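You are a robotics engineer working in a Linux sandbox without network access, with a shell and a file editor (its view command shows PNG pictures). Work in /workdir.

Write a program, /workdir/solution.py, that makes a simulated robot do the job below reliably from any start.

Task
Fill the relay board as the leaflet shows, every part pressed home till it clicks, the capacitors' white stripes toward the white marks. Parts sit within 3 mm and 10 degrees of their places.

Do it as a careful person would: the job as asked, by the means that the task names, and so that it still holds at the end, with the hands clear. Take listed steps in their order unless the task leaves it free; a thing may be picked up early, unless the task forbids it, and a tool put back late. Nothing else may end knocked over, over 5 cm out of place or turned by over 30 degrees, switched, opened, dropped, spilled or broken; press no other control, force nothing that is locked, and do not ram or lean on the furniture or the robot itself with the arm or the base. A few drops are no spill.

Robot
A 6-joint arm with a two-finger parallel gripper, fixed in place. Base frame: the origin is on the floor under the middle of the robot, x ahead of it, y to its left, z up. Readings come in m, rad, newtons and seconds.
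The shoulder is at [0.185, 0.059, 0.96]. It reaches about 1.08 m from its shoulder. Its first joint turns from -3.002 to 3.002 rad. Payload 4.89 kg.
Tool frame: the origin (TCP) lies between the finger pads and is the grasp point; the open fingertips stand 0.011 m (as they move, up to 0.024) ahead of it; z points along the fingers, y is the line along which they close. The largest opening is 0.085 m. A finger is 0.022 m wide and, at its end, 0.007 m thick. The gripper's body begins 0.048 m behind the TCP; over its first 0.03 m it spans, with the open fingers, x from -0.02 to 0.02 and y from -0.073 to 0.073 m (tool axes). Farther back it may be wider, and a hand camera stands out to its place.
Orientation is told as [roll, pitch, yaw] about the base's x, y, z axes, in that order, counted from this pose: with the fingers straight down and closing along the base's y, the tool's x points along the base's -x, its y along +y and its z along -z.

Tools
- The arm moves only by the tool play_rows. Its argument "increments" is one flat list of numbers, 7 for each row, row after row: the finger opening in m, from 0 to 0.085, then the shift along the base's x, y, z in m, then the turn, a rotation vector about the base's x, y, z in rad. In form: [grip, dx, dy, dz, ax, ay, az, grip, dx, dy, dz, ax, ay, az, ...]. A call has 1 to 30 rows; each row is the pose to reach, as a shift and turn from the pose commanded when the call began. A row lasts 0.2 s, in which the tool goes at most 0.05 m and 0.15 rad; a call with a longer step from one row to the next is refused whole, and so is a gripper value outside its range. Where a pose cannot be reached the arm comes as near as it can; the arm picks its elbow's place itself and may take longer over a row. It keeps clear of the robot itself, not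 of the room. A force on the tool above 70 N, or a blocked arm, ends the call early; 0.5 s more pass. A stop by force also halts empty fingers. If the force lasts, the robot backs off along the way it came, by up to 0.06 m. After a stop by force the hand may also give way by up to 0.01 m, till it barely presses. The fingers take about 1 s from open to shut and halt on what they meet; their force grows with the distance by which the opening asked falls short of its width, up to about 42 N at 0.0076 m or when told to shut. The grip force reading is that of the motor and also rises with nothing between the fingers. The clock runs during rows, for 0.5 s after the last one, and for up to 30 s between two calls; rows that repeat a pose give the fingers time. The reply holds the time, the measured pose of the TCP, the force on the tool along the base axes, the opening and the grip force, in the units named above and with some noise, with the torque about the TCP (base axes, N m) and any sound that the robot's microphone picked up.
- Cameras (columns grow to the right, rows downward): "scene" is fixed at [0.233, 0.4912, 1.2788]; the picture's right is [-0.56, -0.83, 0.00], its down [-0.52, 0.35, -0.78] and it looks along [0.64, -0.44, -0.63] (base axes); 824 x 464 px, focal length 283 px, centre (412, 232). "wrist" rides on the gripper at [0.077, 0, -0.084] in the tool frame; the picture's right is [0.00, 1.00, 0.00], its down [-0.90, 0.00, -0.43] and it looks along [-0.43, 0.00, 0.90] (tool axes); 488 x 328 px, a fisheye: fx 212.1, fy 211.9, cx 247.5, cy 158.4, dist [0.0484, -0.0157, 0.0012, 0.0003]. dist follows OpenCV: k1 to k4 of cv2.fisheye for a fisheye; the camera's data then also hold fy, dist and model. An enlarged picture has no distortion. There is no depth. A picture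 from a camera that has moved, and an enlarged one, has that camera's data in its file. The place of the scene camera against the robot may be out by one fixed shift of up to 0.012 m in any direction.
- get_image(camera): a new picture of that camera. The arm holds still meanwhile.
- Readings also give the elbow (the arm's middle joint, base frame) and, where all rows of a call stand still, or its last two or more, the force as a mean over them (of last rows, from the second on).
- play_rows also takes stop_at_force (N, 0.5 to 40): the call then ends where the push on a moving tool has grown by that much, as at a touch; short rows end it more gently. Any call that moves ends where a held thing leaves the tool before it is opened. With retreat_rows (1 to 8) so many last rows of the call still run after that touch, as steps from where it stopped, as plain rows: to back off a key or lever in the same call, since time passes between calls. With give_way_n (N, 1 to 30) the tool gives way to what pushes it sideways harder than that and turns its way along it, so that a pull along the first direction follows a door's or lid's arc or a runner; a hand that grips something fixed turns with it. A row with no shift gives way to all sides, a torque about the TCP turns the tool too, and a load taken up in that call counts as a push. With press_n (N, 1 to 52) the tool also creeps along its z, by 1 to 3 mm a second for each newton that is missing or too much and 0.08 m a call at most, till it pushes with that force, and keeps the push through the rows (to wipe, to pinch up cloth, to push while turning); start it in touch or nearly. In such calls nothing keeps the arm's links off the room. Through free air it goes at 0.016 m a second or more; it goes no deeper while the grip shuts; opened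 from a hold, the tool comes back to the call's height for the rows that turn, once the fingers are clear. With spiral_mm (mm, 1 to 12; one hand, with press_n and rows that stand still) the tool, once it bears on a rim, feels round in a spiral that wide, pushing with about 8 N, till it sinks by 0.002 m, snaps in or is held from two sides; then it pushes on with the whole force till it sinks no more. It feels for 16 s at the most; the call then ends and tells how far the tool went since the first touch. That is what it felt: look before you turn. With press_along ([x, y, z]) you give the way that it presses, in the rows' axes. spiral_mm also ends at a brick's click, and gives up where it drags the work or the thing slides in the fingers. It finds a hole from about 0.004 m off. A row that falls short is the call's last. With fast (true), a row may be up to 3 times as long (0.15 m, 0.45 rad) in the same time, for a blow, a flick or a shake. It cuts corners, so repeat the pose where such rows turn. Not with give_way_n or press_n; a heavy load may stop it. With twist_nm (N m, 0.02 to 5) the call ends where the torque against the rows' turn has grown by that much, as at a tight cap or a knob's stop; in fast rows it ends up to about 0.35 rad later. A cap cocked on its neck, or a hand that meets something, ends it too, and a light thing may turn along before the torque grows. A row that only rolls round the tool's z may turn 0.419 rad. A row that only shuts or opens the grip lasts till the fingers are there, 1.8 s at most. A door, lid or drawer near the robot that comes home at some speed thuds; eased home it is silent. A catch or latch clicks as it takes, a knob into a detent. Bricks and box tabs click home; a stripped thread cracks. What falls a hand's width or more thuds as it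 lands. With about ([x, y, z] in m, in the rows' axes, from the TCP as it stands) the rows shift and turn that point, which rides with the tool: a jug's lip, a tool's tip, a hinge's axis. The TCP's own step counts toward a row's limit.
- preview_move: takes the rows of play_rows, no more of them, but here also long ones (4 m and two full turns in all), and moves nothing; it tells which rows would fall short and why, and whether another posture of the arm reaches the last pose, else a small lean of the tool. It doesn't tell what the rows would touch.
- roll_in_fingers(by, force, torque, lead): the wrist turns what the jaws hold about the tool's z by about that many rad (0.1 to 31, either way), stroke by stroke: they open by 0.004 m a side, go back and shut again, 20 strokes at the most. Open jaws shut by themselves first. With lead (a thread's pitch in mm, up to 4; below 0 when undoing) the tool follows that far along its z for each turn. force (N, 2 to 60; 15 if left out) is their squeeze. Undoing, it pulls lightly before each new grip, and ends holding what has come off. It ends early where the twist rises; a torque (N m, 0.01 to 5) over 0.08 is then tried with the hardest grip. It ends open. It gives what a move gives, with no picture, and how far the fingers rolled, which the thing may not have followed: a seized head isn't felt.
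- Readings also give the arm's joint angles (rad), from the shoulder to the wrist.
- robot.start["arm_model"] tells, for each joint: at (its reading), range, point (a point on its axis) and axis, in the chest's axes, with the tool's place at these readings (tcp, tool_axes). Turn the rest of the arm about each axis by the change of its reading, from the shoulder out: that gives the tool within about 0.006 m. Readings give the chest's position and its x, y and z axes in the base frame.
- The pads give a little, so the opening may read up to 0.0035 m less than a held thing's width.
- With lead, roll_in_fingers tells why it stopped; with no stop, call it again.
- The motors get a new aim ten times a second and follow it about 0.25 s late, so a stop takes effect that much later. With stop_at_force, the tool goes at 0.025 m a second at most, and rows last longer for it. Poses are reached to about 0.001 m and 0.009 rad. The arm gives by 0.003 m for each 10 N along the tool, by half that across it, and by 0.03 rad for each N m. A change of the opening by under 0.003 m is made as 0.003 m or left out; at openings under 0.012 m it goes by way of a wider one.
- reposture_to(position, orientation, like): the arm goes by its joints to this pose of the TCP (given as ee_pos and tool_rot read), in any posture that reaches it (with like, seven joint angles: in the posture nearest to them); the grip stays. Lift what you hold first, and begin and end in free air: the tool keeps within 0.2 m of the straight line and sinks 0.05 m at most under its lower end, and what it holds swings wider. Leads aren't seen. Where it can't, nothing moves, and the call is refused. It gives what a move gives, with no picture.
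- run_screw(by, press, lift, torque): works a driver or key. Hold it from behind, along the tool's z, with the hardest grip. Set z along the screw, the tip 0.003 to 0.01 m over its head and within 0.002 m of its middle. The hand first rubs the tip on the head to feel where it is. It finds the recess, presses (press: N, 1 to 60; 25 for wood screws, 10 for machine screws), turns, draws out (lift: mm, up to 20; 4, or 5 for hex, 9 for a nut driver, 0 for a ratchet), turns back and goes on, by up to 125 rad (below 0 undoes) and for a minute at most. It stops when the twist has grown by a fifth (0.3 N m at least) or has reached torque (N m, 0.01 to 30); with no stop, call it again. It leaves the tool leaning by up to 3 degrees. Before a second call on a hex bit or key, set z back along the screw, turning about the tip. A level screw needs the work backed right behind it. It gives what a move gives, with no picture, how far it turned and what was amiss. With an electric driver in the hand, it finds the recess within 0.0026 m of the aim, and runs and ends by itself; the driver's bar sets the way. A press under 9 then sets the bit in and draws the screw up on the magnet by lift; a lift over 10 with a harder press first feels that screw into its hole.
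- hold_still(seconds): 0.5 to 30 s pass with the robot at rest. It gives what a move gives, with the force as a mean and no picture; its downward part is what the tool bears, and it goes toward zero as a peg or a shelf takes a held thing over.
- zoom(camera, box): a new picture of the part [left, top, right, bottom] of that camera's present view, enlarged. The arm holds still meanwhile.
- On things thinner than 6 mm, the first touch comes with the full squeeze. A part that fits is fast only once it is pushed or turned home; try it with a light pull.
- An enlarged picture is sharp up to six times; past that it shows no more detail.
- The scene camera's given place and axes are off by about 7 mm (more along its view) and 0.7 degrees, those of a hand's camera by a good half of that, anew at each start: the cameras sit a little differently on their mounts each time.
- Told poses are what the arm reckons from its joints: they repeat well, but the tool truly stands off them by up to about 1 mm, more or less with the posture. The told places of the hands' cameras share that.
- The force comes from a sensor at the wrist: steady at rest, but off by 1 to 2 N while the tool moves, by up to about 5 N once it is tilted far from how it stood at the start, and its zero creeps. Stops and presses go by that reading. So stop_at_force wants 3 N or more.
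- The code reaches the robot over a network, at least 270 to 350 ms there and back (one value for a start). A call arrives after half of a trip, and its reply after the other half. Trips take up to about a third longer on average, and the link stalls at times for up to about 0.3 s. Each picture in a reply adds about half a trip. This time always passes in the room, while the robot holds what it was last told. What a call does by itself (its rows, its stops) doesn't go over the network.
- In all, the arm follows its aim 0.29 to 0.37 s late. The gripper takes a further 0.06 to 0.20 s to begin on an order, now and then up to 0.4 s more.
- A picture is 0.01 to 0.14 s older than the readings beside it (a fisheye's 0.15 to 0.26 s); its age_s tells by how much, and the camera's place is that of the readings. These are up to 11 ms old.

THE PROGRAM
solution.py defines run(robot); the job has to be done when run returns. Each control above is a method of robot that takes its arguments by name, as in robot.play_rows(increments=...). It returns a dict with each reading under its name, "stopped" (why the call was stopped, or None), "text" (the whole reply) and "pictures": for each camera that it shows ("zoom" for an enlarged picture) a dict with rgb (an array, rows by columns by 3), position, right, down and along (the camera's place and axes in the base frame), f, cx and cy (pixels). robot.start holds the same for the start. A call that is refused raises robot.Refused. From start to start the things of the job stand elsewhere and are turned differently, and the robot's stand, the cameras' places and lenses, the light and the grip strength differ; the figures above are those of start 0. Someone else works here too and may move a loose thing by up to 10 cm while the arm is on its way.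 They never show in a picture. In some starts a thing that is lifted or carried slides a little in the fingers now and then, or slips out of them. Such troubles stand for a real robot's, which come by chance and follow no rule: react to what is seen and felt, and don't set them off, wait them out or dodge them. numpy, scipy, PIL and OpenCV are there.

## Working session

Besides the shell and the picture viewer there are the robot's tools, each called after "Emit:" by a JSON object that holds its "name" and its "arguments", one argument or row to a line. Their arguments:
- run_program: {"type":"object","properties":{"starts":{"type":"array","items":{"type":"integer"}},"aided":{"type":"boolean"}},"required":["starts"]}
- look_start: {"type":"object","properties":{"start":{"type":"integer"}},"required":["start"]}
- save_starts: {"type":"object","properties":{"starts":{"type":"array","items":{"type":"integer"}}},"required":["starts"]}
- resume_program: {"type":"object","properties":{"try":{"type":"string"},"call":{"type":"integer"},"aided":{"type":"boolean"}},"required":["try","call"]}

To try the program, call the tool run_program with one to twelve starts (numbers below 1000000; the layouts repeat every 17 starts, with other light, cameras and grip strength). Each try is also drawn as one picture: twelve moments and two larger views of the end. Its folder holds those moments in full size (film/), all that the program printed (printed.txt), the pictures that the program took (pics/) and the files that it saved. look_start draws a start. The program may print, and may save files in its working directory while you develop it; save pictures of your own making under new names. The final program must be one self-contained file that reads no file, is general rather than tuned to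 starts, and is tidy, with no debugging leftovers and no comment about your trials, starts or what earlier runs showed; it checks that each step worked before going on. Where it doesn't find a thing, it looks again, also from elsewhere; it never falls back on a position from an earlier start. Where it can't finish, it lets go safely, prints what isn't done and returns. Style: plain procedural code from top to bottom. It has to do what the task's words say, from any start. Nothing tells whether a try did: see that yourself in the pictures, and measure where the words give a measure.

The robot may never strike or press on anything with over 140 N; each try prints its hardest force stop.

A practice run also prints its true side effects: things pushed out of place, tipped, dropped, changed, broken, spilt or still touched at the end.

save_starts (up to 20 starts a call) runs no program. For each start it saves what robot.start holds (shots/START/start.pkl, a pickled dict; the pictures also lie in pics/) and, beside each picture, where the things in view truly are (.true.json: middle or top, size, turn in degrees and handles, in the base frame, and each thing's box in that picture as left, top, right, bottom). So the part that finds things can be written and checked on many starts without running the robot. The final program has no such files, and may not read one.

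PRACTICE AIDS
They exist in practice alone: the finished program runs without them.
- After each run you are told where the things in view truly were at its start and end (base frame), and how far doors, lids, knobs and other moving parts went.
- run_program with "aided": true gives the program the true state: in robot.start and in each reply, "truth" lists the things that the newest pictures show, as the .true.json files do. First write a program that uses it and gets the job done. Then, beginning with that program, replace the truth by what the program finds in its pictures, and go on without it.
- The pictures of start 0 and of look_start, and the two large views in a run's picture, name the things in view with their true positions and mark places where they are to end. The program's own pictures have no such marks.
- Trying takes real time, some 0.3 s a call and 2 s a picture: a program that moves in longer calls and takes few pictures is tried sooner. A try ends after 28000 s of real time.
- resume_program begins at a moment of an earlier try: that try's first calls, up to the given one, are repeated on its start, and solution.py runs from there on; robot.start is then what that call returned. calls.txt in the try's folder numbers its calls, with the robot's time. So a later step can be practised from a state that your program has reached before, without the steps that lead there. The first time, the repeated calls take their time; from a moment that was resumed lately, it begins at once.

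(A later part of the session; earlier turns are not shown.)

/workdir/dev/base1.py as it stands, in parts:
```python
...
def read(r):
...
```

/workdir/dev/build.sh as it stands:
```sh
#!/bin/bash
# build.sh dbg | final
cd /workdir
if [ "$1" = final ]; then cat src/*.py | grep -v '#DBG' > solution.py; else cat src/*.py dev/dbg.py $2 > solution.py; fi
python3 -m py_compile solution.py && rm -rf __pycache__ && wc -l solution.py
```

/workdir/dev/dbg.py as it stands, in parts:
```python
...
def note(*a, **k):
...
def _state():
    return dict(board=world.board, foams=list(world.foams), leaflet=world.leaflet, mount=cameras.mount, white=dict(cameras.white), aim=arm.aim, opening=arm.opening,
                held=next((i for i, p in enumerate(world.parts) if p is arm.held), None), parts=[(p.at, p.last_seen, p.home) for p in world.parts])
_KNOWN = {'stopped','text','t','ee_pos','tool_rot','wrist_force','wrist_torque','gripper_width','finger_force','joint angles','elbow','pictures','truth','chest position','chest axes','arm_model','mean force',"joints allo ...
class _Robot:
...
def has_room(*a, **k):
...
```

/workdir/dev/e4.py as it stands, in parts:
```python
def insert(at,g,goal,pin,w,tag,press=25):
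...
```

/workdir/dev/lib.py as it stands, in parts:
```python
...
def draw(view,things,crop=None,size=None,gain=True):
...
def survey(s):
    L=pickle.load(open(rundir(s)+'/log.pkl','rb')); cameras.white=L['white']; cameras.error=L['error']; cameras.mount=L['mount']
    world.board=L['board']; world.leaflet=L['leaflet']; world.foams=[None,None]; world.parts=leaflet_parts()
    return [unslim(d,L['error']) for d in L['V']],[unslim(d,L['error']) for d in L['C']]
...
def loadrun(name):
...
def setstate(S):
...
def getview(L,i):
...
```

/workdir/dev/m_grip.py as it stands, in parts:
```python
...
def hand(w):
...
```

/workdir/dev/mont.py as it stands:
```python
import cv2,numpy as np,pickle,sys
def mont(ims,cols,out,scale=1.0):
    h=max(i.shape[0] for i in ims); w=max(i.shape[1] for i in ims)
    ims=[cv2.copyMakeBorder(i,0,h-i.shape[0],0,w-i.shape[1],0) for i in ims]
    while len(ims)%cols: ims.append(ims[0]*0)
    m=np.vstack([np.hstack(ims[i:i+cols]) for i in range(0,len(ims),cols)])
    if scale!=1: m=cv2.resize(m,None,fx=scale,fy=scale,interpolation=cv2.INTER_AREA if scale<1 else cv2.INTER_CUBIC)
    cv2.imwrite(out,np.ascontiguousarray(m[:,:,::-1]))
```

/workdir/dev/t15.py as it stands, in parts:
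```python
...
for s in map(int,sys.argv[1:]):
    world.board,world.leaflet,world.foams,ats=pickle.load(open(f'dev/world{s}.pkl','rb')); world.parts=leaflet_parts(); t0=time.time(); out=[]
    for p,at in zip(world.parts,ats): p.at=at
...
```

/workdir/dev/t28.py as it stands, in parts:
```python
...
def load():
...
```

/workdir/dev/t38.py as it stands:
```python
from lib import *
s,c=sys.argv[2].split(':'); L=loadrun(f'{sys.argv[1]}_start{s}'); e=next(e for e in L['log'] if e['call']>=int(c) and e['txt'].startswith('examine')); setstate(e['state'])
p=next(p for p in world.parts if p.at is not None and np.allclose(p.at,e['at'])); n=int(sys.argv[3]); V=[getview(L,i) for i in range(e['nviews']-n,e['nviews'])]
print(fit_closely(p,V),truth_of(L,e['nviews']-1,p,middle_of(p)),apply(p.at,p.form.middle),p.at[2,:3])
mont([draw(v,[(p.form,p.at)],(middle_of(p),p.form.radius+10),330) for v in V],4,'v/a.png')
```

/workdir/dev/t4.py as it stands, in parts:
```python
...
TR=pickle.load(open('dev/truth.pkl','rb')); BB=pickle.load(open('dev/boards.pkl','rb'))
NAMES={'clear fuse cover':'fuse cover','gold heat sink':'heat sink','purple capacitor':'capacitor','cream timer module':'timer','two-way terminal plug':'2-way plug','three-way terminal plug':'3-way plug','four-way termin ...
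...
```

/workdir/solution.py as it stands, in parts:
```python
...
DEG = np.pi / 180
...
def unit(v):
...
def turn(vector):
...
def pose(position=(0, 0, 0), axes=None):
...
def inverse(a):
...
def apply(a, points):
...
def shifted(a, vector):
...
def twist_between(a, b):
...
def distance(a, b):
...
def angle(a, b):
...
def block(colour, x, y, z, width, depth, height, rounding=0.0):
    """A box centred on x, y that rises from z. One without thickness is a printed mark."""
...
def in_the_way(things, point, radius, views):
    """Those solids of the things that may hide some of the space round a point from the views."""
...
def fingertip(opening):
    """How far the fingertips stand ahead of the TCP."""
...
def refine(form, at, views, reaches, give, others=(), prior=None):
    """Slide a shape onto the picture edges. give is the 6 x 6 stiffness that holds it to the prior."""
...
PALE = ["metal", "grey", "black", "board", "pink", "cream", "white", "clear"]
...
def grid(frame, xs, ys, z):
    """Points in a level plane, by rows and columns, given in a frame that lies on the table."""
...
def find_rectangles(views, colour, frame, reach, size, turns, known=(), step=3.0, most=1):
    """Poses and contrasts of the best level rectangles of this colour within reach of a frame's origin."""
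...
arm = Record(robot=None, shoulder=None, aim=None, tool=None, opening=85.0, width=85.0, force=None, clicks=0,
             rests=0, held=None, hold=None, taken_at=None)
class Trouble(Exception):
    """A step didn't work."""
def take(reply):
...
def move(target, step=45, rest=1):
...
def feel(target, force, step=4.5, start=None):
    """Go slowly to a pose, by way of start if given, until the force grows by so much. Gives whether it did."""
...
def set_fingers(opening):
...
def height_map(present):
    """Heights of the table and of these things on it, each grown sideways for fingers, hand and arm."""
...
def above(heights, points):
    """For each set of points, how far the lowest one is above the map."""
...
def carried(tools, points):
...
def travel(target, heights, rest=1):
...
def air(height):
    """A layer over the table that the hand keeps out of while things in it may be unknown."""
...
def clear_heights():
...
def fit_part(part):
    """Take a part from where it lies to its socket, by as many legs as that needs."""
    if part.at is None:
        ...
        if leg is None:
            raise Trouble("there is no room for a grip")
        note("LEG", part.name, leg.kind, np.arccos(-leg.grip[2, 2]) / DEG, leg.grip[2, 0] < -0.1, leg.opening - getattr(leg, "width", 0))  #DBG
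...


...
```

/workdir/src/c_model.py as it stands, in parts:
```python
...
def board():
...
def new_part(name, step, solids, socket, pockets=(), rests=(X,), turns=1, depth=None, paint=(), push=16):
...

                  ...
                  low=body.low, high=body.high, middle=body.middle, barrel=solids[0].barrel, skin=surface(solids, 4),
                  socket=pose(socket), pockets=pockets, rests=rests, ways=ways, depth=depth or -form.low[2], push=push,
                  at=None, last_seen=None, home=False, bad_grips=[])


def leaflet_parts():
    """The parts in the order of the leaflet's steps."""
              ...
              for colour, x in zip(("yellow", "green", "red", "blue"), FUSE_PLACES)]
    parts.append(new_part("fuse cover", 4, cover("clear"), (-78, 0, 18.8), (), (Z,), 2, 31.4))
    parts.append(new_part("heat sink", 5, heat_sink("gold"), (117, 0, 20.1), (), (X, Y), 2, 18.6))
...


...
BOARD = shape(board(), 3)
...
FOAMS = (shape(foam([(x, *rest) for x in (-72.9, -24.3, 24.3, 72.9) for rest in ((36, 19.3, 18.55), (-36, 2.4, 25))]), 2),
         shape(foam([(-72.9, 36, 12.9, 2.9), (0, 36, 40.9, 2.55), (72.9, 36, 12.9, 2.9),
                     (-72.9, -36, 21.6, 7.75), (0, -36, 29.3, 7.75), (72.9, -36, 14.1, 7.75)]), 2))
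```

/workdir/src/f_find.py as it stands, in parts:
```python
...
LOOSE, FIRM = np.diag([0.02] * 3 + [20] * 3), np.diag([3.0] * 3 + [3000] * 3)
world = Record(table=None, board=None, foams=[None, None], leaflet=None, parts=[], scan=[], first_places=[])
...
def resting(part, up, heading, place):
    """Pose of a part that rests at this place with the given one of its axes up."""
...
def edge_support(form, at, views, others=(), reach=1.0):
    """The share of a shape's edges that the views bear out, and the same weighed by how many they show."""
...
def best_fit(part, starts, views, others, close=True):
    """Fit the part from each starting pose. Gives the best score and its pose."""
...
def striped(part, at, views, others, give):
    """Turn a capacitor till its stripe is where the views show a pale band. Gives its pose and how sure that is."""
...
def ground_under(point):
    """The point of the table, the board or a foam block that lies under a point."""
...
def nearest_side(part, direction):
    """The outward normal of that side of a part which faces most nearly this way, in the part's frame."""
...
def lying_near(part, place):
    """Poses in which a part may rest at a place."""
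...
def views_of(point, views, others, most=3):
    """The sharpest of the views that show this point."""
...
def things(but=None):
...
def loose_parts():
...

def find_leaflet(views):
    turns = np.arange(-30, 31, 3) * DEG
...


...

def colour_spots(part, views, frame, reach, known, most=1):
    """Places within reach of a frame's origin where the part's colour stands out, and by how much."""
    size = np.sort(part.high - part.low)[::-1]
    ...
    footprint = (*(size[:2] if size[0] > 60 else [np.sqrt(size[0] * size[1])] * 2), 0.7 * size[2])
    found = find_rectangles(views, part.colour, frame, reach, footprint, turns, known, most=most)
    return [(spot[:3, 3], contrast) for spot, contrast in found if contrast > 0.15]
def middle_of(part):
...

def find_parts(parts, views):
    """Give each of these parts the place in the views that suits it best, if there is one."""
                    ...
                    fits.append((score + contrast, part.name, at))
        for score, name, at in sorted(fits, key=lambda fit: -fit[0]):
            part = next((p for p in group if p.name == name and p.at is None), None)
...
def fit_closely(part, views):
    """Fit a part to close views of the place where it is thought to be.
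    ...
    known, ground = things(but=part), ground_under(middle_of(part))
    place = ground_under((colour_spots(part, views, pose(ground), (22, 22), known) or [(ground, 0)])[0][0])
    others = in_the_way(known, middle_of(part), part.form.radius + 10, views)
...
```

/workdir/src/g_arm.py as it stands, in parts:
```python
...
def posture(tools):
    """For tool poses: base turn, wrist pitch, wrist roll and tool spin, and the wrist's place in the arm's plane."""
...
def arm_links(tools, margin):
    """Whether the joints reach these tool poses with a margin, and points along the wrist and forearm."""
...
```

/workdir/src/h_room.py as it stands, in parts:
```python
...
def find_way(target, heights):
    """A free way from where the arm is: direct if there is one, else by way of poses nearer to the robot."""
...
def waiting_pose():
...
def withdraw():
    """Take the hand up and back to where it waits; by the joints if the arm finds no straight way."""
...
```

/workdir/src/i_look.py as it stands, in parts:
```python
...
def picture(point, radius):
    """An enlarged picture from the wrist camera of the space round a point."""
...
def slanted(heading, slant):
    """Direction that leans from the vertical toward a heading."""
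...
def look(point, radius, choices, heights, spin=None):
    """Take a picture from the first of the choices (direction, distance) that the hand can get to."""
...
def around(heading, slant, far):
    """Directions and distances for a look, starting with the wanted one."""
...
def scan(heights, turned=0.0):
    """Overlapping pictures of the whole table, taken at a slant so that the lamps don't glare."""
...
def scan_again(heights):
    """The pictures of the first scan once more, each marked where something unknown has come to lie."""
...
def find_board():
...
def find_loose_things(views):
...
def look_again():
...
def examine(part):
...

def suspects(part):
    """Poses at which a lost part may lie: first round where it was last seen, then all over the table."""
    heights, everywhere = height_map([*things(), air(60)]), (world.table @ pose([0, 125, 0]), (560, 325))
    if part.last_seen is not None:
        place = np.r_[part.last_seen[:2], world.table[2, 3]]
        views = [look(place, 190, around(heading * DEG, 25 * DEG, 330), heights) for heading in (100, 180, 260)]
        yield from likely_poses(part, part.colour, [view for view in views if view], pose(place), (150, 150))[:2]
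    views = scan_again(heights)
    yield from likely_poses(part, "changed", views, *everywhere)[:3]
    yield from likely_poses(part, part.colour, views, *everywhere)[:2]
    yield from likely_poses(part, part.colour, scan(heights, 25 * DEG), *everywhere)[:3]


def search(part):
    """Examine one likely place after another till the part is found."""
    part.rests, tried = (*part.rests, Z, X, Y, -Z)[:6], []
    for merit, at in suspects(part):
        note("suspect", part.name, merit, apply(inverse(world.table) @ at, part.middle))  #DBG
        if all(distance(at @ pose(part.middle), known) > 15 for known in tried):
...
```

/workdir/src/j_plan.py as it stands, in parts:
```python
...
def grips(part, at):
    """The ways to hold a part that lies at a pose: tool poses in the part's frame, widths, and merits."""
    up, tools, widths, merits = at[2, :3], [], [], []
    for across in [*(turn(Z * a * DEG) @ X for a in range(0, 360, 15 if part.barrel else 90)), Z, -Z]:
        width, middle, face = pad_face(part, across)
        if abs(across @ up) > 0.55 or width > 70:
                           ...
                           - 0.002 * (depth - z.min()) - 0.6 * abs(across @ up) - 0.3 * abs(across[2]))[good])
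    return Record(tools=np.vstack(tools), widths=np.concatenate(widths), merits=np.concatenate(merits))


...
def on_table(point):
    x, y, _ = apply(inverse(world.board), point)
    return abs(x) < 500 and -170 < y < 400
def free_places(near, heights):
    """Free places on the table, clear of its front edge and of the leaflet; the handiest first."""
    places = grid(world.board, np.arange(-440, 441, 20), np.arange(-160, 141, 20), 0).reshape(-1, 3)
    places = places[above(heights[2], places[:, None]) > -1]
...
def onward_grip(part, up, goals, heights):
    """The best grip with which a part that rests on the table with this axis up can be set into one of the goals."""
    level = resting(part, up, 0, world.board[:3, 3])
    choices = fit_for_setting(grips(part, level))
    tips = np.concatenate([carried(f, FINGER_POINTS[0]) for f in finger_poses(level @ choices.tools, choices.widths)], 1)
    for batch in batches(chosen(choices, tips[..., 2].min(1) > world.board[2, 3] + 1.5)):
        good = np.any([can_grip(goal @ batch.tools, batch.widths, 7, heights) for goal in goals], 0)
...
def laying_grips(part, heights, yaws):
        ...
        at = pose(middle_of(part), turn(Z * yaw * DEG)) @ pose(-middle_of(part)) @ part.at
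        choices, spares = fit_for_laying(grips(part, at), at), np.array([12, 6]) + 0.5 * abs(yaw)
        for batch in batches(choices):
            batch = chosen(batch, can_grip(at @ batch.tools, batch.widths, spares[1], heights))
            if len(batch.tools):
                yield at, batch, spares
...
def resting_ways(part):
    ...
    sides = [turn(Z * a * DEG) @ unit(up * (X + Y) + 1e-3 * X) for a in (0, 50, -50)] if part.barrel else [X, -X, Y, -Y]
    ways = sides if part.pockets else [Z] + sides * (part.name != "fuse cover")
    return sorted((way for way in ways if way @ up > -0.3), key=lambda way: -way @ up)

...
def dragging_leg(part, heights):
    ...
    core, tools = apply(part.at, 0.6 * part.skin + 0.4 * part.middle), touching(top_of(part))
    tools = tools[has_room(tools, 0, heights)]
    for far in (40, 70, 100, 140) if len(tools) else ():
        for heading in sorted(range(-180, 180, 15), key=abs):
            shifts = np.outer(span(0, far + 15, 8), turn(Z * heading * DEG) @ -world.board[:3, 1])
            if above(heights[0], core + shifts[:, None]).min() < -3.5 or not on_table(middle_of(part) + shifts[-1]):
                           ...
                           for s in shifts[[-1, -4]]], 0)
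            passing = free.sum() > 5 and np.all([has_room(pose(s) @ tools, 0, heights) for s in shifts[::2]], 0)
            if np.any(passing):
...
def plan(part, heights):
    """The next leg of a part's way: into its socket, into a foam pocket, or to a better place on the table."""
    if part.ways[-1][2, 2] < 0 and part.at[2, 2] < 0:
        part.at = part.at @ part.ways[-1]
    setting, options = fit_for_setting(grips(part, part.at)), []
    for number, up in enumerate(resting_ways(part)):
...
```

```bash
cd /workdir; cat > /tmp/ed.py <<'E'
def sub(f,a,b,n=1):
    s=open(f).read(); assert s.count(a)>=1,(f,a); assert n==0 or s.count(a)==n,(f,a,s.count(a)); open(f,'w').write(s.replace(a,b))
def between(f,a,b,new):
    s=open(f).read(); i=s.index(a); j=s.index(b,i) if b else len(s); open(f,'w').write(s[:i]+new+s[j:])
E
cp /tmp/ed.py dev/ed.py; python3 - <<'E'
exec(open('/workdir/dev/ed.py').read())
f='src/f_find.py'
sub(f,'''def colour_spots(part, views, frame, reach, known, most=1):
    """Places within reach of a frame's origin where the part's colour stands out, and by how much."""''','''def colour_spots(part, colour, views, frame, reach, known, most=1):
    """Places within reach of a frame's origin where a patch of the part's size stands out, and by how much."""''')
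sub(f,"find_rectangles(views, part.colour, frame, reach, footprint","find_rectangles(views, colour, frame, reach, footprint")
sub(f,"colour_spots(part, views, pose(ground), (22, 22), known)","colour_spots(part, part.colour, views, pose(ground), (22, 22), known)")
between(f,"def find_parts(","        for score, name, at in sorted(fits",'''def likely_poses(part, colour, views, near=None):
    """Merits and poses, the best first, at which the views may show a part: near a point, or anywhere."""
    area = (world.table @ pose([0, 125, 0]), (560, 325)) if near is None else (pose(near), (150, 150))
    known, fits = things(), []
    spots = colour_spots(part, colour, views, *area, known, 5)
    for place, contrast in spots:
        ground = ground_under(place)
        seen = views_of(ground + 12 * Z, views, known)
        if seen and contrast > 0.35 * spots[0][1]:
            starts = lying_near(part, place) + (lying_near(part, ground) if ground[2] > place[2] + 5 else [])
            others = in_the_way(known, ground + 12 * Z, part.form.radius + 5, seen)
            score, at = best_fit(part, starts, seen, others, close=False)
            fits.append((score + contrast, at))
    return sorted(fits, key=lambda fit: -fit[0])


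def find_parts(parts, views):
    """Give each of these parts the place in the views that suits it best, if there is one."""
    for group in ([p for p in parts if p.colour not in PALE], *([p for p in parts if p.colour == c] for c in PALE)):
        fits = [(merit, name, at) for name, part in {p.name: p for p in group}.items()
                for merit, at in likely_poses(part, part.colour, views)]
''')
sub(f,'''def find_leaflet(views):''','''def shift_board(at):
    """The board has come to another pose, with the parts that are on it."""
    for part in world.parts:
        if part.home:
            part.at = at @ inverse(world.board) @ part.at
    world.board = at


def find_leaflet(views):''')
i='src/i_look.py'
between(i,"def suspects(","    for merit, at in suspects(part)",'''def suspects(part):
    """Merits and poses at which a lost part may lie: round where it was last seen, then all over the table."""
    heights = height_map([*things(), air(60)])
    if part.last_seen is not None:
        place = np.r_[part.last_seen[:2], world.table[2, 3]]
        views = [look(place, 190, around(heading * DEG, 25 * DEG, 330), heights) for heading in (100, 180, 260)]
        yield from likely_poses(part, part.colour, [view for view in views if view], place)[:2]
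    views = scan_again(heights)
    yield from likely_poses(part, "changed", views)[:3]
    yield from likely_poses(part, part.colour, views)[:2]
    yield from likely_poses(part, part.colour, scan(heights, 25 * DEG))[:3]


def search(part):
    """Examine one likely place after another till the part is found. It may have fallen on any side."""
    part.rests += [up for up in (Z, X, Y, -Z) if np.max(np.array(part.rests) @ up) < 0.4]
    tried = []
''')
sub('src/c_model.py',"rests=rests, ways=ways, depth=depth or -form.low[2], push=push,\n                  at=None,","rests=list(rests), ways=ways, depth=depth or -form.low[2],\n                  push=push, at=None,")
j='src/j_plan.py'
sub(j,'''    return Record(tools=np.vstack(tools), widths=np.concatenate(widths), merits=np.concatenate(merits))
''','''    choices = Record(tools=np.vstack(tools), widths=np.concatenate(widths), merits=np.concatenate(merits))
    for bad in (inverse(at) @ tool for tool in part.bad_grips):
        apart = np.linalg.norm(choices.tools[:, :3, 3] - bad[:3, 3], axis=1) > 30
        choices = chosen(choices, apart | ((choices.tools * bad)[:, :3, :3].sum((1, 2)) < 1 + 2 * np.cos(28 * DEG)))
    return choices
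''')
sub(j,'''    """The ways to hold a part that lies at a pose: tool poses in the part's frame, widths, and merits."""''','''    """The ways to hold a part that lies at a pose: tool poses in the part's frame, widths, and merits.

    Grips like those that have failed at this place are left out.
    """''')
sub(j,'''    x, y, _ = apply(inverse(world.board), point)''','''    x, y, _ = apply(inverse(world.table), point)''')
sub(j,"places = grid(world.board,","places = grid(world.table,")
sub(j,"level = resting(part, up, 0, world.board[:3, 3])","level = resting(part, up, 0, world.table[:3, 3])")
sub(j,"> world.board[2, 3] + 1.5","> world.table[2, 3] + 1.5")
sub(j,'''np.array([12, 6]) + 0.5 * abs(yaw)
        for batch in batches(choices):
            batch = chosen(batch, can_grip(at @ batch.tools, batch.widths, spares[1], heights))
''','''np.array([12, 6]) + 0.6 * abs(yaw)
        for batch in batches(choices):
            x, y, z = carried(inverse(at @ batch.tools) @ part.at, part.skin).T
            needed = 2 * (abs(y) * (abs(x) < 13) * (z < fingertip(batch.widths) + 2)).max(0)
            batch = chosen(batch, (needed < batch.widths + spares[1] - 5) | (yaw == 0))
            batch = chosen(batch, can_grip(at @ batch.tools, batch.widths, spares[1], heights))
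''')
sub(j,'''    ways = sides if part.pockets else [Z] + sides * (part.name != "fuse cover")
    return sorted((way for way in ways if way @ up > -0.3), key=lambda way: -way @ up)''','''    return sorted((way for way in sides + [Z] * (not part.pockets) if way @ up > -0.3), key=lambda way: -way @ up)''')
sub(j,'''    if part.ways[-1][2, 2] < 0 and part.at[2, 2] < 0:
        part.at = part.at @ part.ways[-1]
''','')
sub(j,"@ -world.board[:3, 1])","@ -world.table[:3, 1])")
E
cat > src/k_handle.py <<'E'
# ---------------------------------------------------------------- picking up and setting down

def between_pads(hold, part):
    """The pose in the tool's frame that closing pads give to a part: centred, and square to them."""
    true = nearest_side(part, hold[1, :3])
    middle = pad_face(part, true)[1]
    squared = pose(axes=hold[:3, :3] @ turn(np.cross(true, hold[1, :3])))
    return shifted(squared, apply(hold, middle) * (X + Z) - apply(squared, middle))


def way_out(part, heights):
    """The shortest level shift after which nothing is above the held part."""
    shifts = np.array([far * slanted(a * DEG, np.pi / 2) for far in (0, 4, 8, 12, 17, 23) for a in range(0, 360, 15)])
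    free = above(heights[0], apply(part.at, part.skin) + shifts[:, None]) > -3
    free &= has_room(pose(1.5 * Z + arm.aim[:3, 3], arm.aim[:3, :3]) + [pose(s) - pose() for s in shifts], arm.width,
                     heights, margin=0)
    return shifts[free.argmax()]


def come_over(part, leg):
    """Bring the fingers over a part and see that it still lies there. Gives the pose to go down to."""
    arm.opening = leg.opening
    travel(shifted(part.at @ leg.grip, 45 * way_up(part.at @ leg.grip)), clear_heights(), rest=3)
    if leg.kind != "drag":
        view = picture(middle_of(part), part.form.radius + 18)
        others = in_the_way(things(but=part), middle_of(part), part.form.radius + 5, [view])
        seen = refine(part.form, part.at, [view], (2.1, 1.4, 1, 0.7), FIRM, others)
        share = edge_support(part.form, seen, [view], others)[0]
        note("before grip", share, twist_between(part.at, seen) * [1, 1, 1, 57, 57, 57], at=seen)  #DBG
        if share < 0.33:
            raise Trouble("it is no longer where it was")
        part.at = seen
    return part.at @ leg.grip


def let_go(opening):
    """Open the fingers, and draw them off upward."""
    if arm.held:
        arm.held.at, arm.held = arm.tool @ arm.hold, None
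    if opening != arm.opening:
        set_fingers(opening)
    move(shifted(arm.aim, 40 * way_up(arm.aim)), 15, 0)


def pick_up(part, leg, heights):
    target = come_over(part, leg)
    if feel(target, 5, start=shifted(target, 38 * way_up(target))):
        note("touched", arm.tool[2, 3] - target[2, 3], arm.force)  #DBG
        if distance(arm.aim, target) > 4:
            let_go(leg.opening)
            raise Trouble("a finger came down on something")
        move(shifted(arm.aim, 0.5 * way_up(target)))
    set_fingers(0)
    note("gripped", leg.width, arm.width, arm.force, twist_between(target, arm.tool) * [1, 1, 1, 57, 57, 57])  #DBG
    if not -4.5 < arm.width - leg.width < 2.5:
        let_go(leg.opening)
        raise Trouble("the fingers didn't close on it")
    arm.held, arm.hold, arm.taken_at = part, between_pads(inverse(arm.tool) @ part.at, part), arm.tool
    out = way_out(part, heights)
    if out.any() and abs(part.at[2, 2]) < 0.7:
        note("way out", out)  #DBG
        feel(shifted(arm.aim, out + 0.5 * Z), 8)
        arm.taken_at = arm.tool


def put_down(tool):
    """Lower the held part from above this tool pose until it rests, and let it go."""
    travel(shifted(tool, 12 * Z), clear_heights())
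    feel(shifted(tool, -4 * Z), 4, 3)
    note("laid", arm.tool[2, 3] - tool[2, 3], arm.force)  #DBG
    let_go(arm.width + 8)


def drag(part, leg):
    """Slide a part over the table under the closed fingertips."""
    target = come_over(part, leg)
    touched = feel(shifted(target, -6 * Z), 4, 3, shifted(target, 38 * Z))
    note("drag touch", touched, arm.tool[2, 3] - target[2, 3], arm.force)  #DBG
    if touched and distance(arm.aim, target) < 7:
        start = shifted(arm.aim, -2 * Z)
        feel(shifted(start, (leg.goal - part.at)[:3, 3]), 20, 5, start)
        note("dragged", (arm.tool - start)[:3, 3], arm.force)  #DBG
        part.at = shifted(part.at, (arm.tool - start)[:3, 3] * (X + Y))
    move(shifted(arm.aim, 40 * Z), 15, 0)


# ---------------------------------------------------------------- setting a part in

def hold_give(view, slide, spin, sight):
    """Stiffness of a held part against sliding and turning between the pads, and against moving along the sight."""
    across = np.outer(arm.hold[1, :3], arm.hold[1, :3])
    toward = unit(apply(inverse(arm.tool @ arm.hold), view.camera[:3, 3]) - arm.held.middle)
    return np.block([[slide * np.eye(3) + 2 * across + sight * np.outer(toward, toward), 0 * across],
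                     [0 * across, 3e4 * (np.eye(3) - across) + spin * across]])


def slid_fit(view, shifts, degrees):
    """The best fit of the held part from poses to which it may have slid between the pads, with its support."""
    form, prior, pads, fits = arm.held.form, arm.tool @ arm.hold, (fingertip(arm.width) - 8) * Z, []
    for x, z, a in np.array(np.meshgrid(shifts, shifts, degrees)).reshape(3, -1).T:
        at = arm.tool @ pose(pads + [x, 0, z], turn(Y * a * DEG)) @ pose(-pads) @ arm.hold
        at = refine(form, at, [view], (1.9, 1.3, 0.8, 0.5, 0.4), hold_give(view, 0.05, 200, 0), prior=prior)
        fits.append((edge_support(form, at, [view], reach=0.6)[0] - 0.003 * angle(at, prior) / DEG, at))
    return max(fits, key=lambda fit: fit[0])


def check_hold(doubt):
    """Look at the held part. It is taken to have slid if that fits the picture better by more than the doubt."""
    part = arm.held
    view = picture(apply(arm.tool @ arm.hold, part.middle), part.form.radius + 10)
    at = refine(part.form, arm.tool @ arm.hold, [view], (1, 0.6, 0.4), hold_give(view, 2, 4500, 5))
    support = edge_support(part.form, at, [view], reach=0.6)[0]
    trail = [support]  #DBG
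    for enough, shifts, degrees in ((0.62, (-2, 2), (-5, 0, 5)), (0.45, (-5, 0, 5), (-20, -10, 0, 10, 20))):
        if support < enough:
            better, slid = slid_fit(view, shifts, degrees)
            trail += [better]  #DBG
            if better > support + doubt:
                support, at = better, slid
    if part.name == "capacitor":
        at = striped(part, at, [view], [], hold_give(view, 2, 4500, 5))[0]
    note("hold", np.array(trail), twist_between(arm.tool @ arm.hold, at) * [1, 1, 1, 57, 57, 57], at=at)  #DBG
    if support < 0.25:
        raise Trouble("it doesn't sit in the fingers as it should")
    arm.hold = inverse(arm.tool) @ at


def check_host(form, at, goal):
    """Fit the board or a foam block to a view taken from close above a goal on it."""
    view, give = picture(goal[:3, 3], 75), np.diag([0.5] * 3 + [3e5, 3e5, 2e4])
    others = [*((p.coarse, p.at) for p in world.parts if p.at is not None and p is not arm.held
                and distance(p.at, arm.tool) < 200), (arm.held.coarse, arm.tool @ arm.hold)]
    for wide in ((), (7, 5, 3)):
        seen = refine(form, at, [view], (*wide, 2, 1.4, 1, 0.7, 0.5), give, others)
        support = edge_support(form, seen, [view], others, 0.6)[0]
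        note("host", support, twist_between(at, seen) * [1, 1, 1, 1000, 1000, 1000], at=seen)  #DBG
        if support > 0.3:
            return seen
    raise Trouble("its place isn't where it was")


def line_up(part, leg, doubt):
    """Bring the held part over its goal and look at both. Gives the goal as it is seen from there."""
    side = None if leg.kind == "socket" else part.pockets[0][0]
    form, host = (BOARD, world.board) if side is None else (FOAMS[side], world.foams[side])
    hover = shifted(leg.goal, (part.depth + 8) * Z) @ inverse(arm.hold)
    if distance(arm.aim, hover) < 30 and angle(arm.aim, hover) < 0.3:
        move(hover, 10, 3)
    else:
        travel(hover, clear_heights(), rest=3)
    check_hold(doubt)
    seen = check_host(form, host, leg.goal)
    goal = seen @ inverse(host) @ leg.goal
    if side is not None:
        world.foams[side], leg.goal = seen, goal
    elif distance(goal, leg.goal) > 2.5:
        shift_board(seen)
        leg.goal = goal
    if not has_room((shifted(goal, 2 * Z) @ inverse(arm.hold))[None], arm.width, height_map(things(but=part)), 0, 0)[0]:
        raise Trouble("as it sits in the fingers there is no room to set it in")
    return goal


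def gap_to(goal):
    """How far the held part stands above its goal."""
    return (arm.tool @ arm.hold)[2, 3] - goal[2, 3]


def press(part, goal, force):
    """Push the held part down into its socket, harder once it has entered. Gives whether it clicked."""
    clicks, tool = arm.clicks, goal @ inverse(arm.hold)
    try:
        feel(shifted(tool, -(4 + part.push / 5) * Z), part.push, 2.5, shifted(tool, (part.depth + 3) * Z))
        note("pushed", apply(inverse(goal), (arm.tool @ arm.hold)[:3, 3]), arm.force, arm.clicks - clicks)  #DBG
        if arm.clicks == clicks and gap_to(goal) < part.depth - 2:
            feel(shifted(arm.aim, (tool[2, 3] - 13 - arm.aim[2, 3]) * Z), force, 1.5)
            note("pushed hard", apply(inverse(goal), (arm.tool @ arm.hold)[:3, 3]), arm.force, arm.clicks - clicks)  #DBG
    finally:
        if arm.clicks > clicks:
            part.at, part.home = goal, True
    return part.home


def set_in(part, leg):
    """Push the held part into its socket till it clicks, or into a pocket of the foam, and let it go."""
    bottomed = 0
    for attempt, aside in enumerate((0, 0, 0.9, -0.9)):
        goal = line_up(part, leg, 0.02 if attempt else 0.1)
        aimed = shifted(goal, aside * np.cross((goal @ inverse(arm.hold))[:3, 1], Z))
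        if leg.kind == "socket":
            done = press(part, aimed, 38 if attempt else 30)
        else:
            tool = aimed @ inverse(arm.hold)
            feel(shifted(tool, -2 * Z), 6, 2.5, shifted(tool, (part.depth + 3) * Z))
            note("pushed", apply(inverse(goal), (arm.tool @ arm.hold)[:3, 3]), arm.force, 0)  #DBG
            done = gap_to(goal) < part.depth / 2
        gap, strain = gap_to(goal), max(0, arm.tool[2, 3] - arm.aim[2, 3])
        if done:
            if strain > 2:
                move(shifted(arm.aim, strain * Z), 5, 0)
            let_go(arm.width + 8)
            part.at = goal
            return
        stuck = feel(shifted(arm.aim, (strain + part.depth + 5 - gap) * Z), 25 + 3 * strain)
        note("lifted", stuck, arm.force)  #DBG
        if stuck:
            let_go(arm.width + 8)
            raise Trouble("it sticks in its socket without having clicked")
        bottomed += gap < 2
        if bottomed and not part.pockets and (bottomed > 1 or part.name == "heat sink"):
            arm.hold = arm.hold @ part.ways[1]
            raise Trouble("it doesn't click; it may be upside down")
    raise Trouble("it didn't go in")


E
cat > src/l_main.py <<'E'
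# ---------------------------------------------------------------- the job

def next_leg(part, heights):
    """Plan a part's next leg; with grips that have failed before if there is no other."""
    leg = plan(part, heights)
    if leg is None and part.bad_grips:
        part.bad_grips = []
        leg = plan(part, heights)
    if leg is None:
        raise Trouble("there is no room for a grip")
    note("LEG", part.name, leg.kind, np.arccos(-leg.grip[2, 2]) / DEG, leg.grip[2, 0] < -0.1, leg.opening - getattr(leg, "width", 0))  #DBG
    return leg


def fit_part(part):
    """Take a part from where it lies to its socket, by as many legs as that needs."""
    in_pocket = False
    for _ in range(6):
        if not in_pocket and (part.at is None or not examine(part)):
            search(part)
        heights = height_map(things(but=part))
        leg = next_leg(part, heights)
        in_pocket, grip = leg.kind == "pocket", part.at @ leg.grip
        try:
            if leg.kind == "drag":
                drag(part, leg)
                continue
            pick_up(part, leg, heights)
            if leg.kind == "table":
                put_down(leg.goal @ inverse(arm.hold))
            else:
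                set_in(part, leg)
        except Trouble:
            part.bad_grips += [grip] * (part.at is not None)
            raise
        if part.home:
            return
    raise Trouble("no way to its socket was found")


def put_back():
    """Lay what is still in the fingers where it came from, or else on what lies under the hand."""
    for way in (lambda: put_down(arm.taken_at), withdraw, lambda: put_down(arm.taken_at),
                lambda: feel(shifted(arm.aim, -130 * Z), 4) or feel(shifted(arm.aim, -130 * Z), 4),
                lambda: let_go(arm.width + 8)):
        try:
            if arm.held:
                way()
        except Trouble as trouble:
            note("put back", trouble)  #DBG
            continue


def try_part(part):
    """One go at a part. It leaves the fingers empty and the hand in free air."""
    try:
        fit_part(part)
    except Trouble as trouble:
        note("TROUBLE", part.name, trouble, at=None)  #DBG
        part.trouble = str(trouble)
        put_back()
        withdraw()


def do_step(parts, passes):
    """Fit these parts, with a new look over the table before each further pass."""
    for number in range(passes):
        missing = [part for part in parts if not part.home]
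        if missing and number:
            note("LOOK AGAIN")  #DBG
            look_again()
        for part in missing:
            covers_too_soon = part.name == "fuse cover" and not all(p.home for p in world.parts if p.step < part.step <= p.step + 1)
            for _ in range(3):
                if not part.home and not covers_too_soon:
                    try_part(part)


def run(robot):
    arm.robot = robot
    take(robot.start)
    arm.aim, arm.shoulder = arm.tool, 1000 * np.array(robot.start["chest position"]) + 60 * X
    world.parts = leaflet_parts()
    try:
        find_board()
        find_loose_things(world.scan)
        world.first_places = [(part.coarse, part.at) for part in loose_parts()]
        note("survey", [part.name for part in world.parts if part.at is None], at=None)  #DBG
        for step in sorted({part.step for part in world.parts}):
            do_step([part for part in world.parts if part.step == step], 3)
        do_step(world.parts, 2)
        withdraw()
    except Trouble as trouble:
        print(f"Stopped: {trouble}.")
    for part in world.parts:
        if not part.home:
            print(f"Not done: the {part.name} isn't in its socket ({part.trouble}).")
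E
python3 - <<'E'
exec(open('/workdir/dev/ed.py').read())
sub('src/c_model.py',"home=False, bad_grips=[])",'home=False, bad_grips=[], trouble="it wasn\'t tried")')
sub('dev/dbg.py',"return dict(board=world.board,","return dict(table=world.table, board=world.board,")
E
grep -n "def drag" -B2 -A3 src/k_handle.py | head -5; dev/build.sh dbg; python3 -m pyflakes solution.py 2>&1 | head; cat dev/t4.py dev/t7.py dev/fake.py
```

```text
72-
73-
74:def drag(part, leg):
75-    """Slide a part over the table under the closed fingertips."""
76-    target = come_over(part, leg)
1906 solution.py
python3.13: No module named pyflakes
from lib import *
TR=pickle.load(open('dev/truth.pkl','rb')); BB=pickle.load(open('dev/boards.pkl','rb'))
NAMES={'clear fuse cover':'fuse cover','gold heat sink':'heat sink','purple capacitor':'capacitor','cream timer module':'timer','two-way terminal plug':'2-way plug','three-way terminal plug':'3-way plug','four-way terminal plug':'4-way plug','small red knob':'red knob','small white knob':'white knob'}
PARTS={p.name:p for p in leaflet_parts()}
def setup(s):
    b,err,white=BB[s]; cameras.white['wrist']=white; V=tiles(s)
    for v in V: v.camera=v.told@err
    return b,V
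if __name__=='__main__':
    L=pickle.load(open('runs/005_start0/log.pkl','rb')); P0=pickle.load(open('dev/parts0.pkl','rb')); cameras.white['wrist']=BB[0][2]; err=nudged(np.eye(4),CAL0); ims=[]
    for tag,name in (('relay','blue relay'),('fuse','red fuse'),('timer','timer'),('cap','capacitor'),('plug4','4-way plug'),('sink','heat sink'),('knob','white knob'),('cover','fuse cover')):
        V=[mkview(p,err) for p in L if p['tag']==tag]; part=PARTS[name]; ref=P0[tag][1]
        for pair in ((1,2),(-1,-2),(0,1),(0,-1)):
            t0=time.time(); W=[V[i] for i in pair]; c=apply(ref,part.middle); c[2]=740; c[:2]+=np.random.randn(2)*2.5
            at,sc,lead=search(part,c,W); w=min(same_ways(part),key=lambda w:angle(at@w,ref))
            print(f'{name:12s}',pair,twist_between(ref,at@w)*[1,1,1,57,57,57],f'score {sc:.2f} lead {lead:.2f} sup {edge_support(part.form,at,W)[0]:.2f} {time.time()-t0:.1f}s')
from t4 import *
out={}
for s in map(int,sys.argv[1:]):
    t0=time.time(); V,C=survey(s); b=world.board
    find_foam(0,V); find_foam(1,V); t1=time.time(); find_parts(world.parts,V); find_parts([p for p in world.parts if p.at is None],V)
    r=inverse(b)@world.leaflet; msg=[]
    T=[(NAMES.get(t['name'],t['name']),np.array(t['centre'])*1e3,t) for t in TR[s]]
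    for p in world.parts:
        if p.at is None: msg.append(f'MISSING {p.name}'); continue
        c=apply(p.at,p.form.middle); d=[np.linalg.norm(c-q) for n,q,t in T if n==p.name]
        if not d: msg.append(f'({p.name} {p.score:.2f})')
        elif min(d)>6 or p.score<.9: msg.append(f'{p.name} off {min(d):.0f} sc {p.score:.2f}')
    print(s,r[:2,3].round(),f'{t1-t0:.0f}s {time.time()-t1:.0f}s','; '.join(msg),flush=True)
    pickle.dump((world.board,world.leaflet,world.foams,[p.at for p in world.parts]),open(f'dev/world{s}.pkl','wb'))
# dry run of the motion code with a fake robot (pictures are blank)
import sys,pickle,numpy as np; sys.path.insert(0,'/workdir')
from scipy.spatial.transform import Rotation as Rt
import solution as S
st=pickle.load(open('/workdir/shots/0/start.pkl','rb')); print({k:(v if k!='rgb' else v.shape) for k,v in st['pictures']['wrist'].items()})
class R:
    start=st; p=np.array(st['ee_pos']); M=np.eye(3); n=0
    def play_rows(s,increments,**k):
        a=np.array(increments).reshape(-1,7); d=np.diff(np.vstack([np.zeros(7),a]),axis=0); s.n+=len(a)
        assert len(a)<=30 and np.linalg.norm(d[:,1:4],axis=1).max()<=.05 and np.linalg.norm(d[:,4:],axis=1).max()<=.15,(len(a),np.linalg.norm(d[:,4:],axis=1).max())
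        s.p=s.p+a[-1,1:4]; s.M=Rt.from_rotvec(a[-1,4:]).as_matrix()@s.M
        return dict(stopped=None,ee_pos=s.p,tool_rot=Rt.from_matrix(s.M).as_euler('xyz'),gripper_width=a[-1,0],wrist_force=[0,0,0])
    def zoom(s,camera,box):
        c=S.arm.tool@S.cameras.mount; print(s.n,box,S.arm.tool[:3,3].round(),S.posture(S.arm.tool)[0].round(2))
        return dict(pictures=dict(zoom=dict(rgb=np.zeros((488,488,3),np.uint8),position=c[:3,3]/1e3,right=c[:3,0],down=c[:3,1],along=c[:3,2],f=400,cx=244,cy=360)))
S.calibrate=S.balance=lambda v:0
S.find_leaflet=lambda v:setattr(S.world,'leaflet',S.world.board@S.pose([0,188,0],S.turn(-S.X*.52)))
fr=S.find_rectangles; S.find_rectangles=lambda v,*a,**k: fr(v,*a,**k) if len(v)==1 else [(S.world.board,1)]
import os; os.chdir('/tmp'); S.run(R())
```

```bash
cd /workdir; export OMP_NUM_THREADS=1 OPENBLAS_NUM_THREADS=1
python3 - <<'E'
exec(open('/workdir/dev/ed.py').read())
sub('dev/lib.py',"world.board=L['board']; world.leaflet=L['leaflet']; world.foams=[None,None]","world.board=world.table=L['board']; world.leaflet=L['leaflet']; world.foams=[None,None]")
sub('dev/t15.py',"world.parts=leaflet_parts(); t0","world.table=world.board; world.parts=leaflet_parts(); t0")
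E
cat > dev/t7.py <<'E'
from t4 import *
for s in map(int,sys.argv[1:]):
    t0=time.time(); V,C=survey(s); b=world.board
    find_loose_things(V); msg=[]
    T=[(NAMES.get(t['name'],t['name']),np.array(t['centre'])*1e3,t) for t in TR[s]]
    for p in world.parts:
        if p.at is None: msg.append(f'MISSING {p.name}'); continue
        c=apply(p.at,p.form.middle); d=[np.linalg.norm(c-q) for n,q,t in T if n==p.name]
        if not d: msg.append(f'({p.name})')
        elif min(d)>6: msg.append(f'{p.name} off {min(d):.0f}')
    print(s,f'{time.time()-t0:.0f}s','; '.join(msg),flush=True)
E
cd dev; (cd ..; python3 dev/t15.py 0 1 2 3 4 5 6 7 8 9 10 11 12 13 14 15 16 > /tmp/a.txt 2>&1 &) ; cd ..; python3 dev/t7.py 0 5 8 9 16; sleep 45; cat /tmp/a.txt
```

```text
0 24s orange relay off 11; orange relay off 11; (red knob); (white knob)
5 26s orange relay off 15; capacitor off 7; (red knob); (white knob)
8 24s green fuse off 14; fuse cover off 6; (red knob); (white knob)
9 27s blue relay off 8; green fuse off 8; capacitor off 9; (red knob); (white knob)
16 23s (red knob); (white knob)
0 s50 s50 t>s50 s50c t>s50 tL>s50 s50 t>s50 s0 s55 t>s50(4s) s55 p55>s0 s15 s0 tL>s40c s45 p55>s0 15s
1 s50 t>s50 s50 s50c s50 s45c s50 s50 s0 s50 s50 s55 t>p50>s0 s0 s0 s40 s45 s45 7s
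2 s50 t>s50 s55 s55 s50c s50 t>s50 t>s50 s0 t>s50 tL!>s50 s50 t>p50>s0 s45 s15 s40 t>s45c s50c 11s
3 t>s50 s50 tL>s50 t>s50 s55 t>s50 t>s50 t>s50 s0 s50 s50 tL>s45 p55>s0 s0 s0 s50c tL>s45 t!>s45 15s
4 t>s50 t>s50 s55 tL>s50 tL~>s50 s50 t>s50 s50 s15c tL>s50 tL>s50 s55 p55>s0 s0 s0 s40c s45 s40c 11s
5 tL>s50 tL>s50 s55 s55 FAIL:yellow fuse s55! s45c s50 s0 t>s50 s55 s55 p55>s0 s0 s0 s45 s45 s50 10s
6 s50 s55 t>s50 t>s50 tL>s50 tL>s50 s45c t>s50 DRAG[-19.   -70.91]lean30>s15c(4s) s55 s50 s50 p55>s0 s0 s0 tL!>s45c s45 t>p55>s0 16s
7 s50 s55 s55 s55 s55 t>s50 s55 s50 s0 s55 s50 s50 s30c s45 s0 t>p55>s0 p50>s0 s40 10s
8 s50 s50 s50 s50 s45c s55 tL>s50 t>s50 s0 s55 t>s50 s55 s30c s0 s15 t>p55>s0 s40 s45 8s
/workdir/dev/t15.py:5: RuntimeWarning: invalid value encountered in arccos
  if kind=='drag': return f'DRAG{(inverse(world.board)@leg.goal)[:2,3]-(inverse(world.board)@part.at)[:2,3]}lean{np.arccos(-(part.at@leg.grip)[2,2])/DEG:.0f}'
9 s55 t>s50 tL>s50 tL!>s50 s55 tL>s50 s55 s55 s30 t>s50 s50 tL>s55c t>p50>s0 s0 s0 DRAG[   0.   -142.76]leannan>s55c(5s) s45 s45 17s
10 s55 s50 s40c s50 t>s50 t!>s50 s50 t>s50 s0 s45c s40c! s55 p55>s0 s0 s0 tL>s40c s45 s40c 7s
11 s50 s55 t>s50 s50 s55 s55 s55 t!>s50 s15 t>s50 s55 t!>s50 p40c>s0 s0 s0 s45 t>s45 s40c 8s
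12 s50 s50 t>s50 s55 s50c t!>s50 s50 tL>s50 s0 t>s50 s35c! s50 t>p50>s0 s0 s0 t>s40c t>p55>s0 s55c 11s
13 t!>s50 t>s50 t>s50 tL>s50 s40c s50 tL>s55 s50 s0 s50 s50 t>s50 p55>s0 s0 s0 t>s40c s45 t!>s45 11s
```

```bash
cd /workdir; export OMP_NUM_THREADS=1 OPENBLAS_NUM_THREADS=1; tail -3 /tmp/a.txt; grep -n "yellow" runs/014_start5/log.txt | head -20; cat dev/ve.py; python3 - <<'E'
import sys; sys.path.insert(0,'dev')
from lib import *
L=loadrun('014_start5'); e=next(e for e in L['log'] if e['txt'].startswith('examine yellow')); setstate(e['state']); p=world.parts[4]
V=[getview(L,i) for i in range(e['nviews']-2,e['nviews'])]
print(fit_closely(p,V)); b=inverse(world.board); print(b@p.at)
for q in loose_parts(): 
    d=apply(b,middle_of(q))-apply(b,middle_of(p))
    if np.linalg.norm(d)<120: print(q.name,d)
print([ (b@f)[:2,3] for f in world.foams], (b@world.leaflet)[:3,3])
mont([draw(v,[(p.form,p.at)]) for v in V],2,'v/a.png')
H=height_map(things(but=p)); leg=plan(p,H); print(leg and leg.kind)
E
```

```text
12 s50 s50 t>s50 s55 s50c t!>s50 s50 tL>s50 s0 t>s50 s35c! s50 t>p50>s0 s0 s0 t>s40c t>p55>s0 s55c 11s
13 t!>s50 t>s50 t>s50 tL>s50 s40c s50 tL>s55 s50 s0 s50 s50 t>s50 p55>s0 s0 s0 t>s40c s45 t!>s45 11s
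14 s55 tL>s50 tL>s50 t>s50 s55 s50 s50 tL!>s50 s15c s50 s50 s55 p50c>s0 s0 s0 s45 t>s45 p55>s0 8s
40:118 examine yellow fuse 2 1.15 0.34
41:118 TROUBLE yellow fuse there is no room for a grip
42:124 examine yellow fuse 2 1.12 0.32
43:124 TROUBLE yellow fuse there is no room for a grip
44:130 examine yellow fuse 2 1.14 0.33
45:130 TROUBLE yellow fuse there is no room for a grip
# ve.py RUN start:call ... -> the first two views of that examine with the fit
from lib import *
ims=[]
for a in sys.argv[2:]:
    s,c=a.split(':'); L=loadrun(f'{sys.argv[1]}_start{s}'); e=next(e for e in L['log'] if e['call']>=int(c) and e['txt'].startswith('examine')); setstate(e['state'])
    p=next(p for p in world.parts if p.at is not None and np.allclose(p.at,e['at'])); n=int(e['txt'].split()[-3])
    for i in range(e['nviews']-n,e['nviews'])[:2]: ims.append(label(draw(getview(L,i),[(p.coarse,p.at)],(middle_of(p),p.form.radius+14),300),a+' '+p.name))
mont(ims,4,'/workdir/v/a.png')
(np.float64(1.159893189766585), np.float64(0.34405780391187646), np.float64(0.4219317793774585))
[[   0.     -0.73    0.69 -270.99]
 [   0.     -0.69   -0.73  290.09]
 [   1.      0.     -0.      4.81]
 [   0.      0.      0.      1.  ]]
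yellow fuse [0. 0. 0.]
[array([-290.  ,   10.16]), array([313.5 ,  24.52])] [ -0.12 187.77   6.18]
None
```

View /workdir/v/a.png

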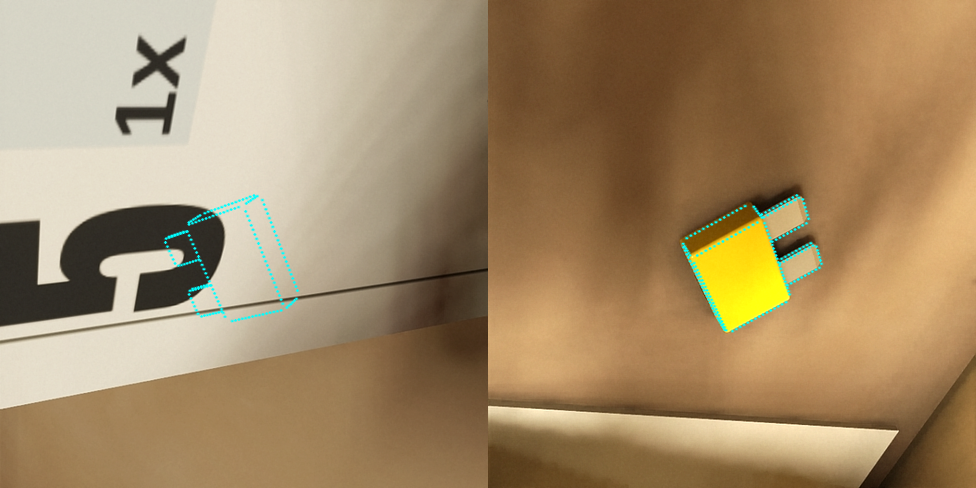

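```bash
cd /workdir; export OMP_NUM_THREADS=1 OPENBLAS_NUM_THREADS=1; tail -2 /tmp/a.txt; python3 - <<'E'
import sys; sys.path.insert(0,'dev')
from lib import *
import lib
L=loadrun('014_start5'); e=next(e for e in L['log'] if e['txt'].startswith('examine yellow')); setstate(e['state']); p=world.parts[4]
print(middle_of(p), world.board[:3,3])
H=height_map(things(but=p)); T=touching(top_of(p)); lean=np.arccos(-T[:,2,2].clip(-1,1))/DEG
a,out,up=posture(T); el=np.arccos(np.clip((out**2+up**2-425**2-392**2)/(2*425*392),-1,1))
for m in (0,0.05,0.1,0.13):
    ok=has_room(T,0,H,0,m); print(m,ok.sum(),np.unique(lean[ok].round()),el[ok].max() if ok.any() else None)
G=grips(p,p.at); T=p.at@G.tools
for m in (0,0.05,0.1,0.13):
    print(m,arm_links(T,m)[0].sum(),has_room(T,G.widths+6,H,0,m).sum())
for s in range(17):
    b,l,f,ats=pickle.load(open(f'dev/world{s}.pkl','rb')); d=[np.linalg.norm(a[:2,3]-[60,0]) for a in ats]; print(s,b[:2,3].round(),round(max(d)),end=' | ')
E
```

```text
15 t>s50 tL!>s50 s50 t>s50 s50 t>s50 t>s50 s40c s0 s50 s50 t>s50 t>p55>s0(5s) s0 s0 s45 s45 s50c 12s
16 s50 t>s50 s45c s50 s55 tL~>s50 s55 t!>s50 s0 s55 s50 t>s50 p55>s0 s0 s0 s40c t>s50 t>s45 9s
[1032.57  343.64  744.79] [750.24  79.65 740.29]
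0 4 [37. 44.] 0.2551649308791578
0.05 4 [37. 44.] 0.2551649308791578
0.1 2 [44.] 0.2551649308791578
0.13 0 [] None
0 894 0
0.05 878 0
0.1 856 0
0.13 836 0
0 [650.  29.] 948 | 1 [650.  30.] 864 | 2 [749. -70.] 1040 | 3 [601. -20.] 888 | 4 [750.  80.] 976 | 5 [750.  80.] 1040 | 6 [650. 130.] 998 | 7 [600. -19.] 865 | 8 [700. -69.] 949 | 9 [700.  82.] 974 | 10 [600.  79.] 883 | 11 [651.  79.] 929 | 12 [750.  30.] 979 | 13 [649.  79.] 874 | 14 [750.  79.] 941 | 15 [649.  80.] 947 | 16 [650. -68.] 844 | 
```

```bash
cd /workdir; export OMP_NUM_THREADS=1 OPENBLAS_NUM_THREADS=1; python3 - <<'E'
exec(open('/workdir/dev/ed.py').read())
j='src/j_plan.py'
sub(j,"tools = tools[has_room(tools, 0, heights)]","tools = tools[has_room(tools, 0, heights, 0, 0.03) & has_room(pose(45 * Z) @ tools, 0, heights, 0, 0.03)]")
sub(j,"passing = free.sum() > 5 and np.all([has_room(pose(s) @ tools, 0, heights) for s in shifts[::2]], 0)","passing = free.sum() > 5 and np.all([has_room(pose(s) @ tools, 0, heights, 0, 0) for s in shifts[::2]], 0)")
E
python3 dev/t15.py 5 9 2>&1 | grep -v Warn; python3 - <<'E'
import sys; sys.path.insert(0,'dev')
from lib import *
L=loadrun('014_start5'); e=next(e for e in L['log'] if e['txt'].startswith('examine yellow')); setstate(e['state']); p=world.parts[4]
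H=height_map(things(but=p)); leg=plan(p,H); print(leg and leg.kind, leg and (leg.goal-p.at)[:3,3])
arm.aim=waiting_pose(); arm.opening=0; print(len(find_way(shifted(p.at@leg.grip,45*way_up(p.at@leg.grip)),clear_heights())))
E
python3 dev/t38.py 014 9:635 4
```

```text
5 tL>s50 tL>s50 s55 s55 DRAG[ -71.38 -123.64]lean37>s50c s55! s45c s50 s0 t>s50 s55 s55 p55>s0 s0 s0 s45 s45 s50 9s
  if kind=='drag': return f'DRAG{(inverse(world.board)@leg.goal)[:2,3]-(inverse(world.board)@part.at)[:2,3]}lean{np.arccos(-(part.at@leg.grip)[2,2])/DEG:.0f}'
9 s55 t>s50 tL>s50 tL!>s50 s55 tL>s50 s55 s55 s30 t>s50 s50 tL>s55c t>p50>s0 s0 s0 DRAG[   0.   -142.76]leannan>s55c(5s) s45 s45 16s
None None
(np.float64(0.4357023247059527), np.float64(0.10211478235330046), np.float64(0.3065157611343867)) {'name': 'two-way terminal plug', 'centre': [0.713, -0.08, 0.751], 'size': [0.017, 0.015, 0.027], 'yaw': 88.0, 'tilt': 90, 'foot_top_z': [0.74, 0.762]} [713.7  -77.69 749.25] [-0.24 -0.31  0.92]Traceback (most recent call last):
  File "<stdin>", line 5, in <module>
AttributeError: 'NoneType' object has no attribute 'grip'
```

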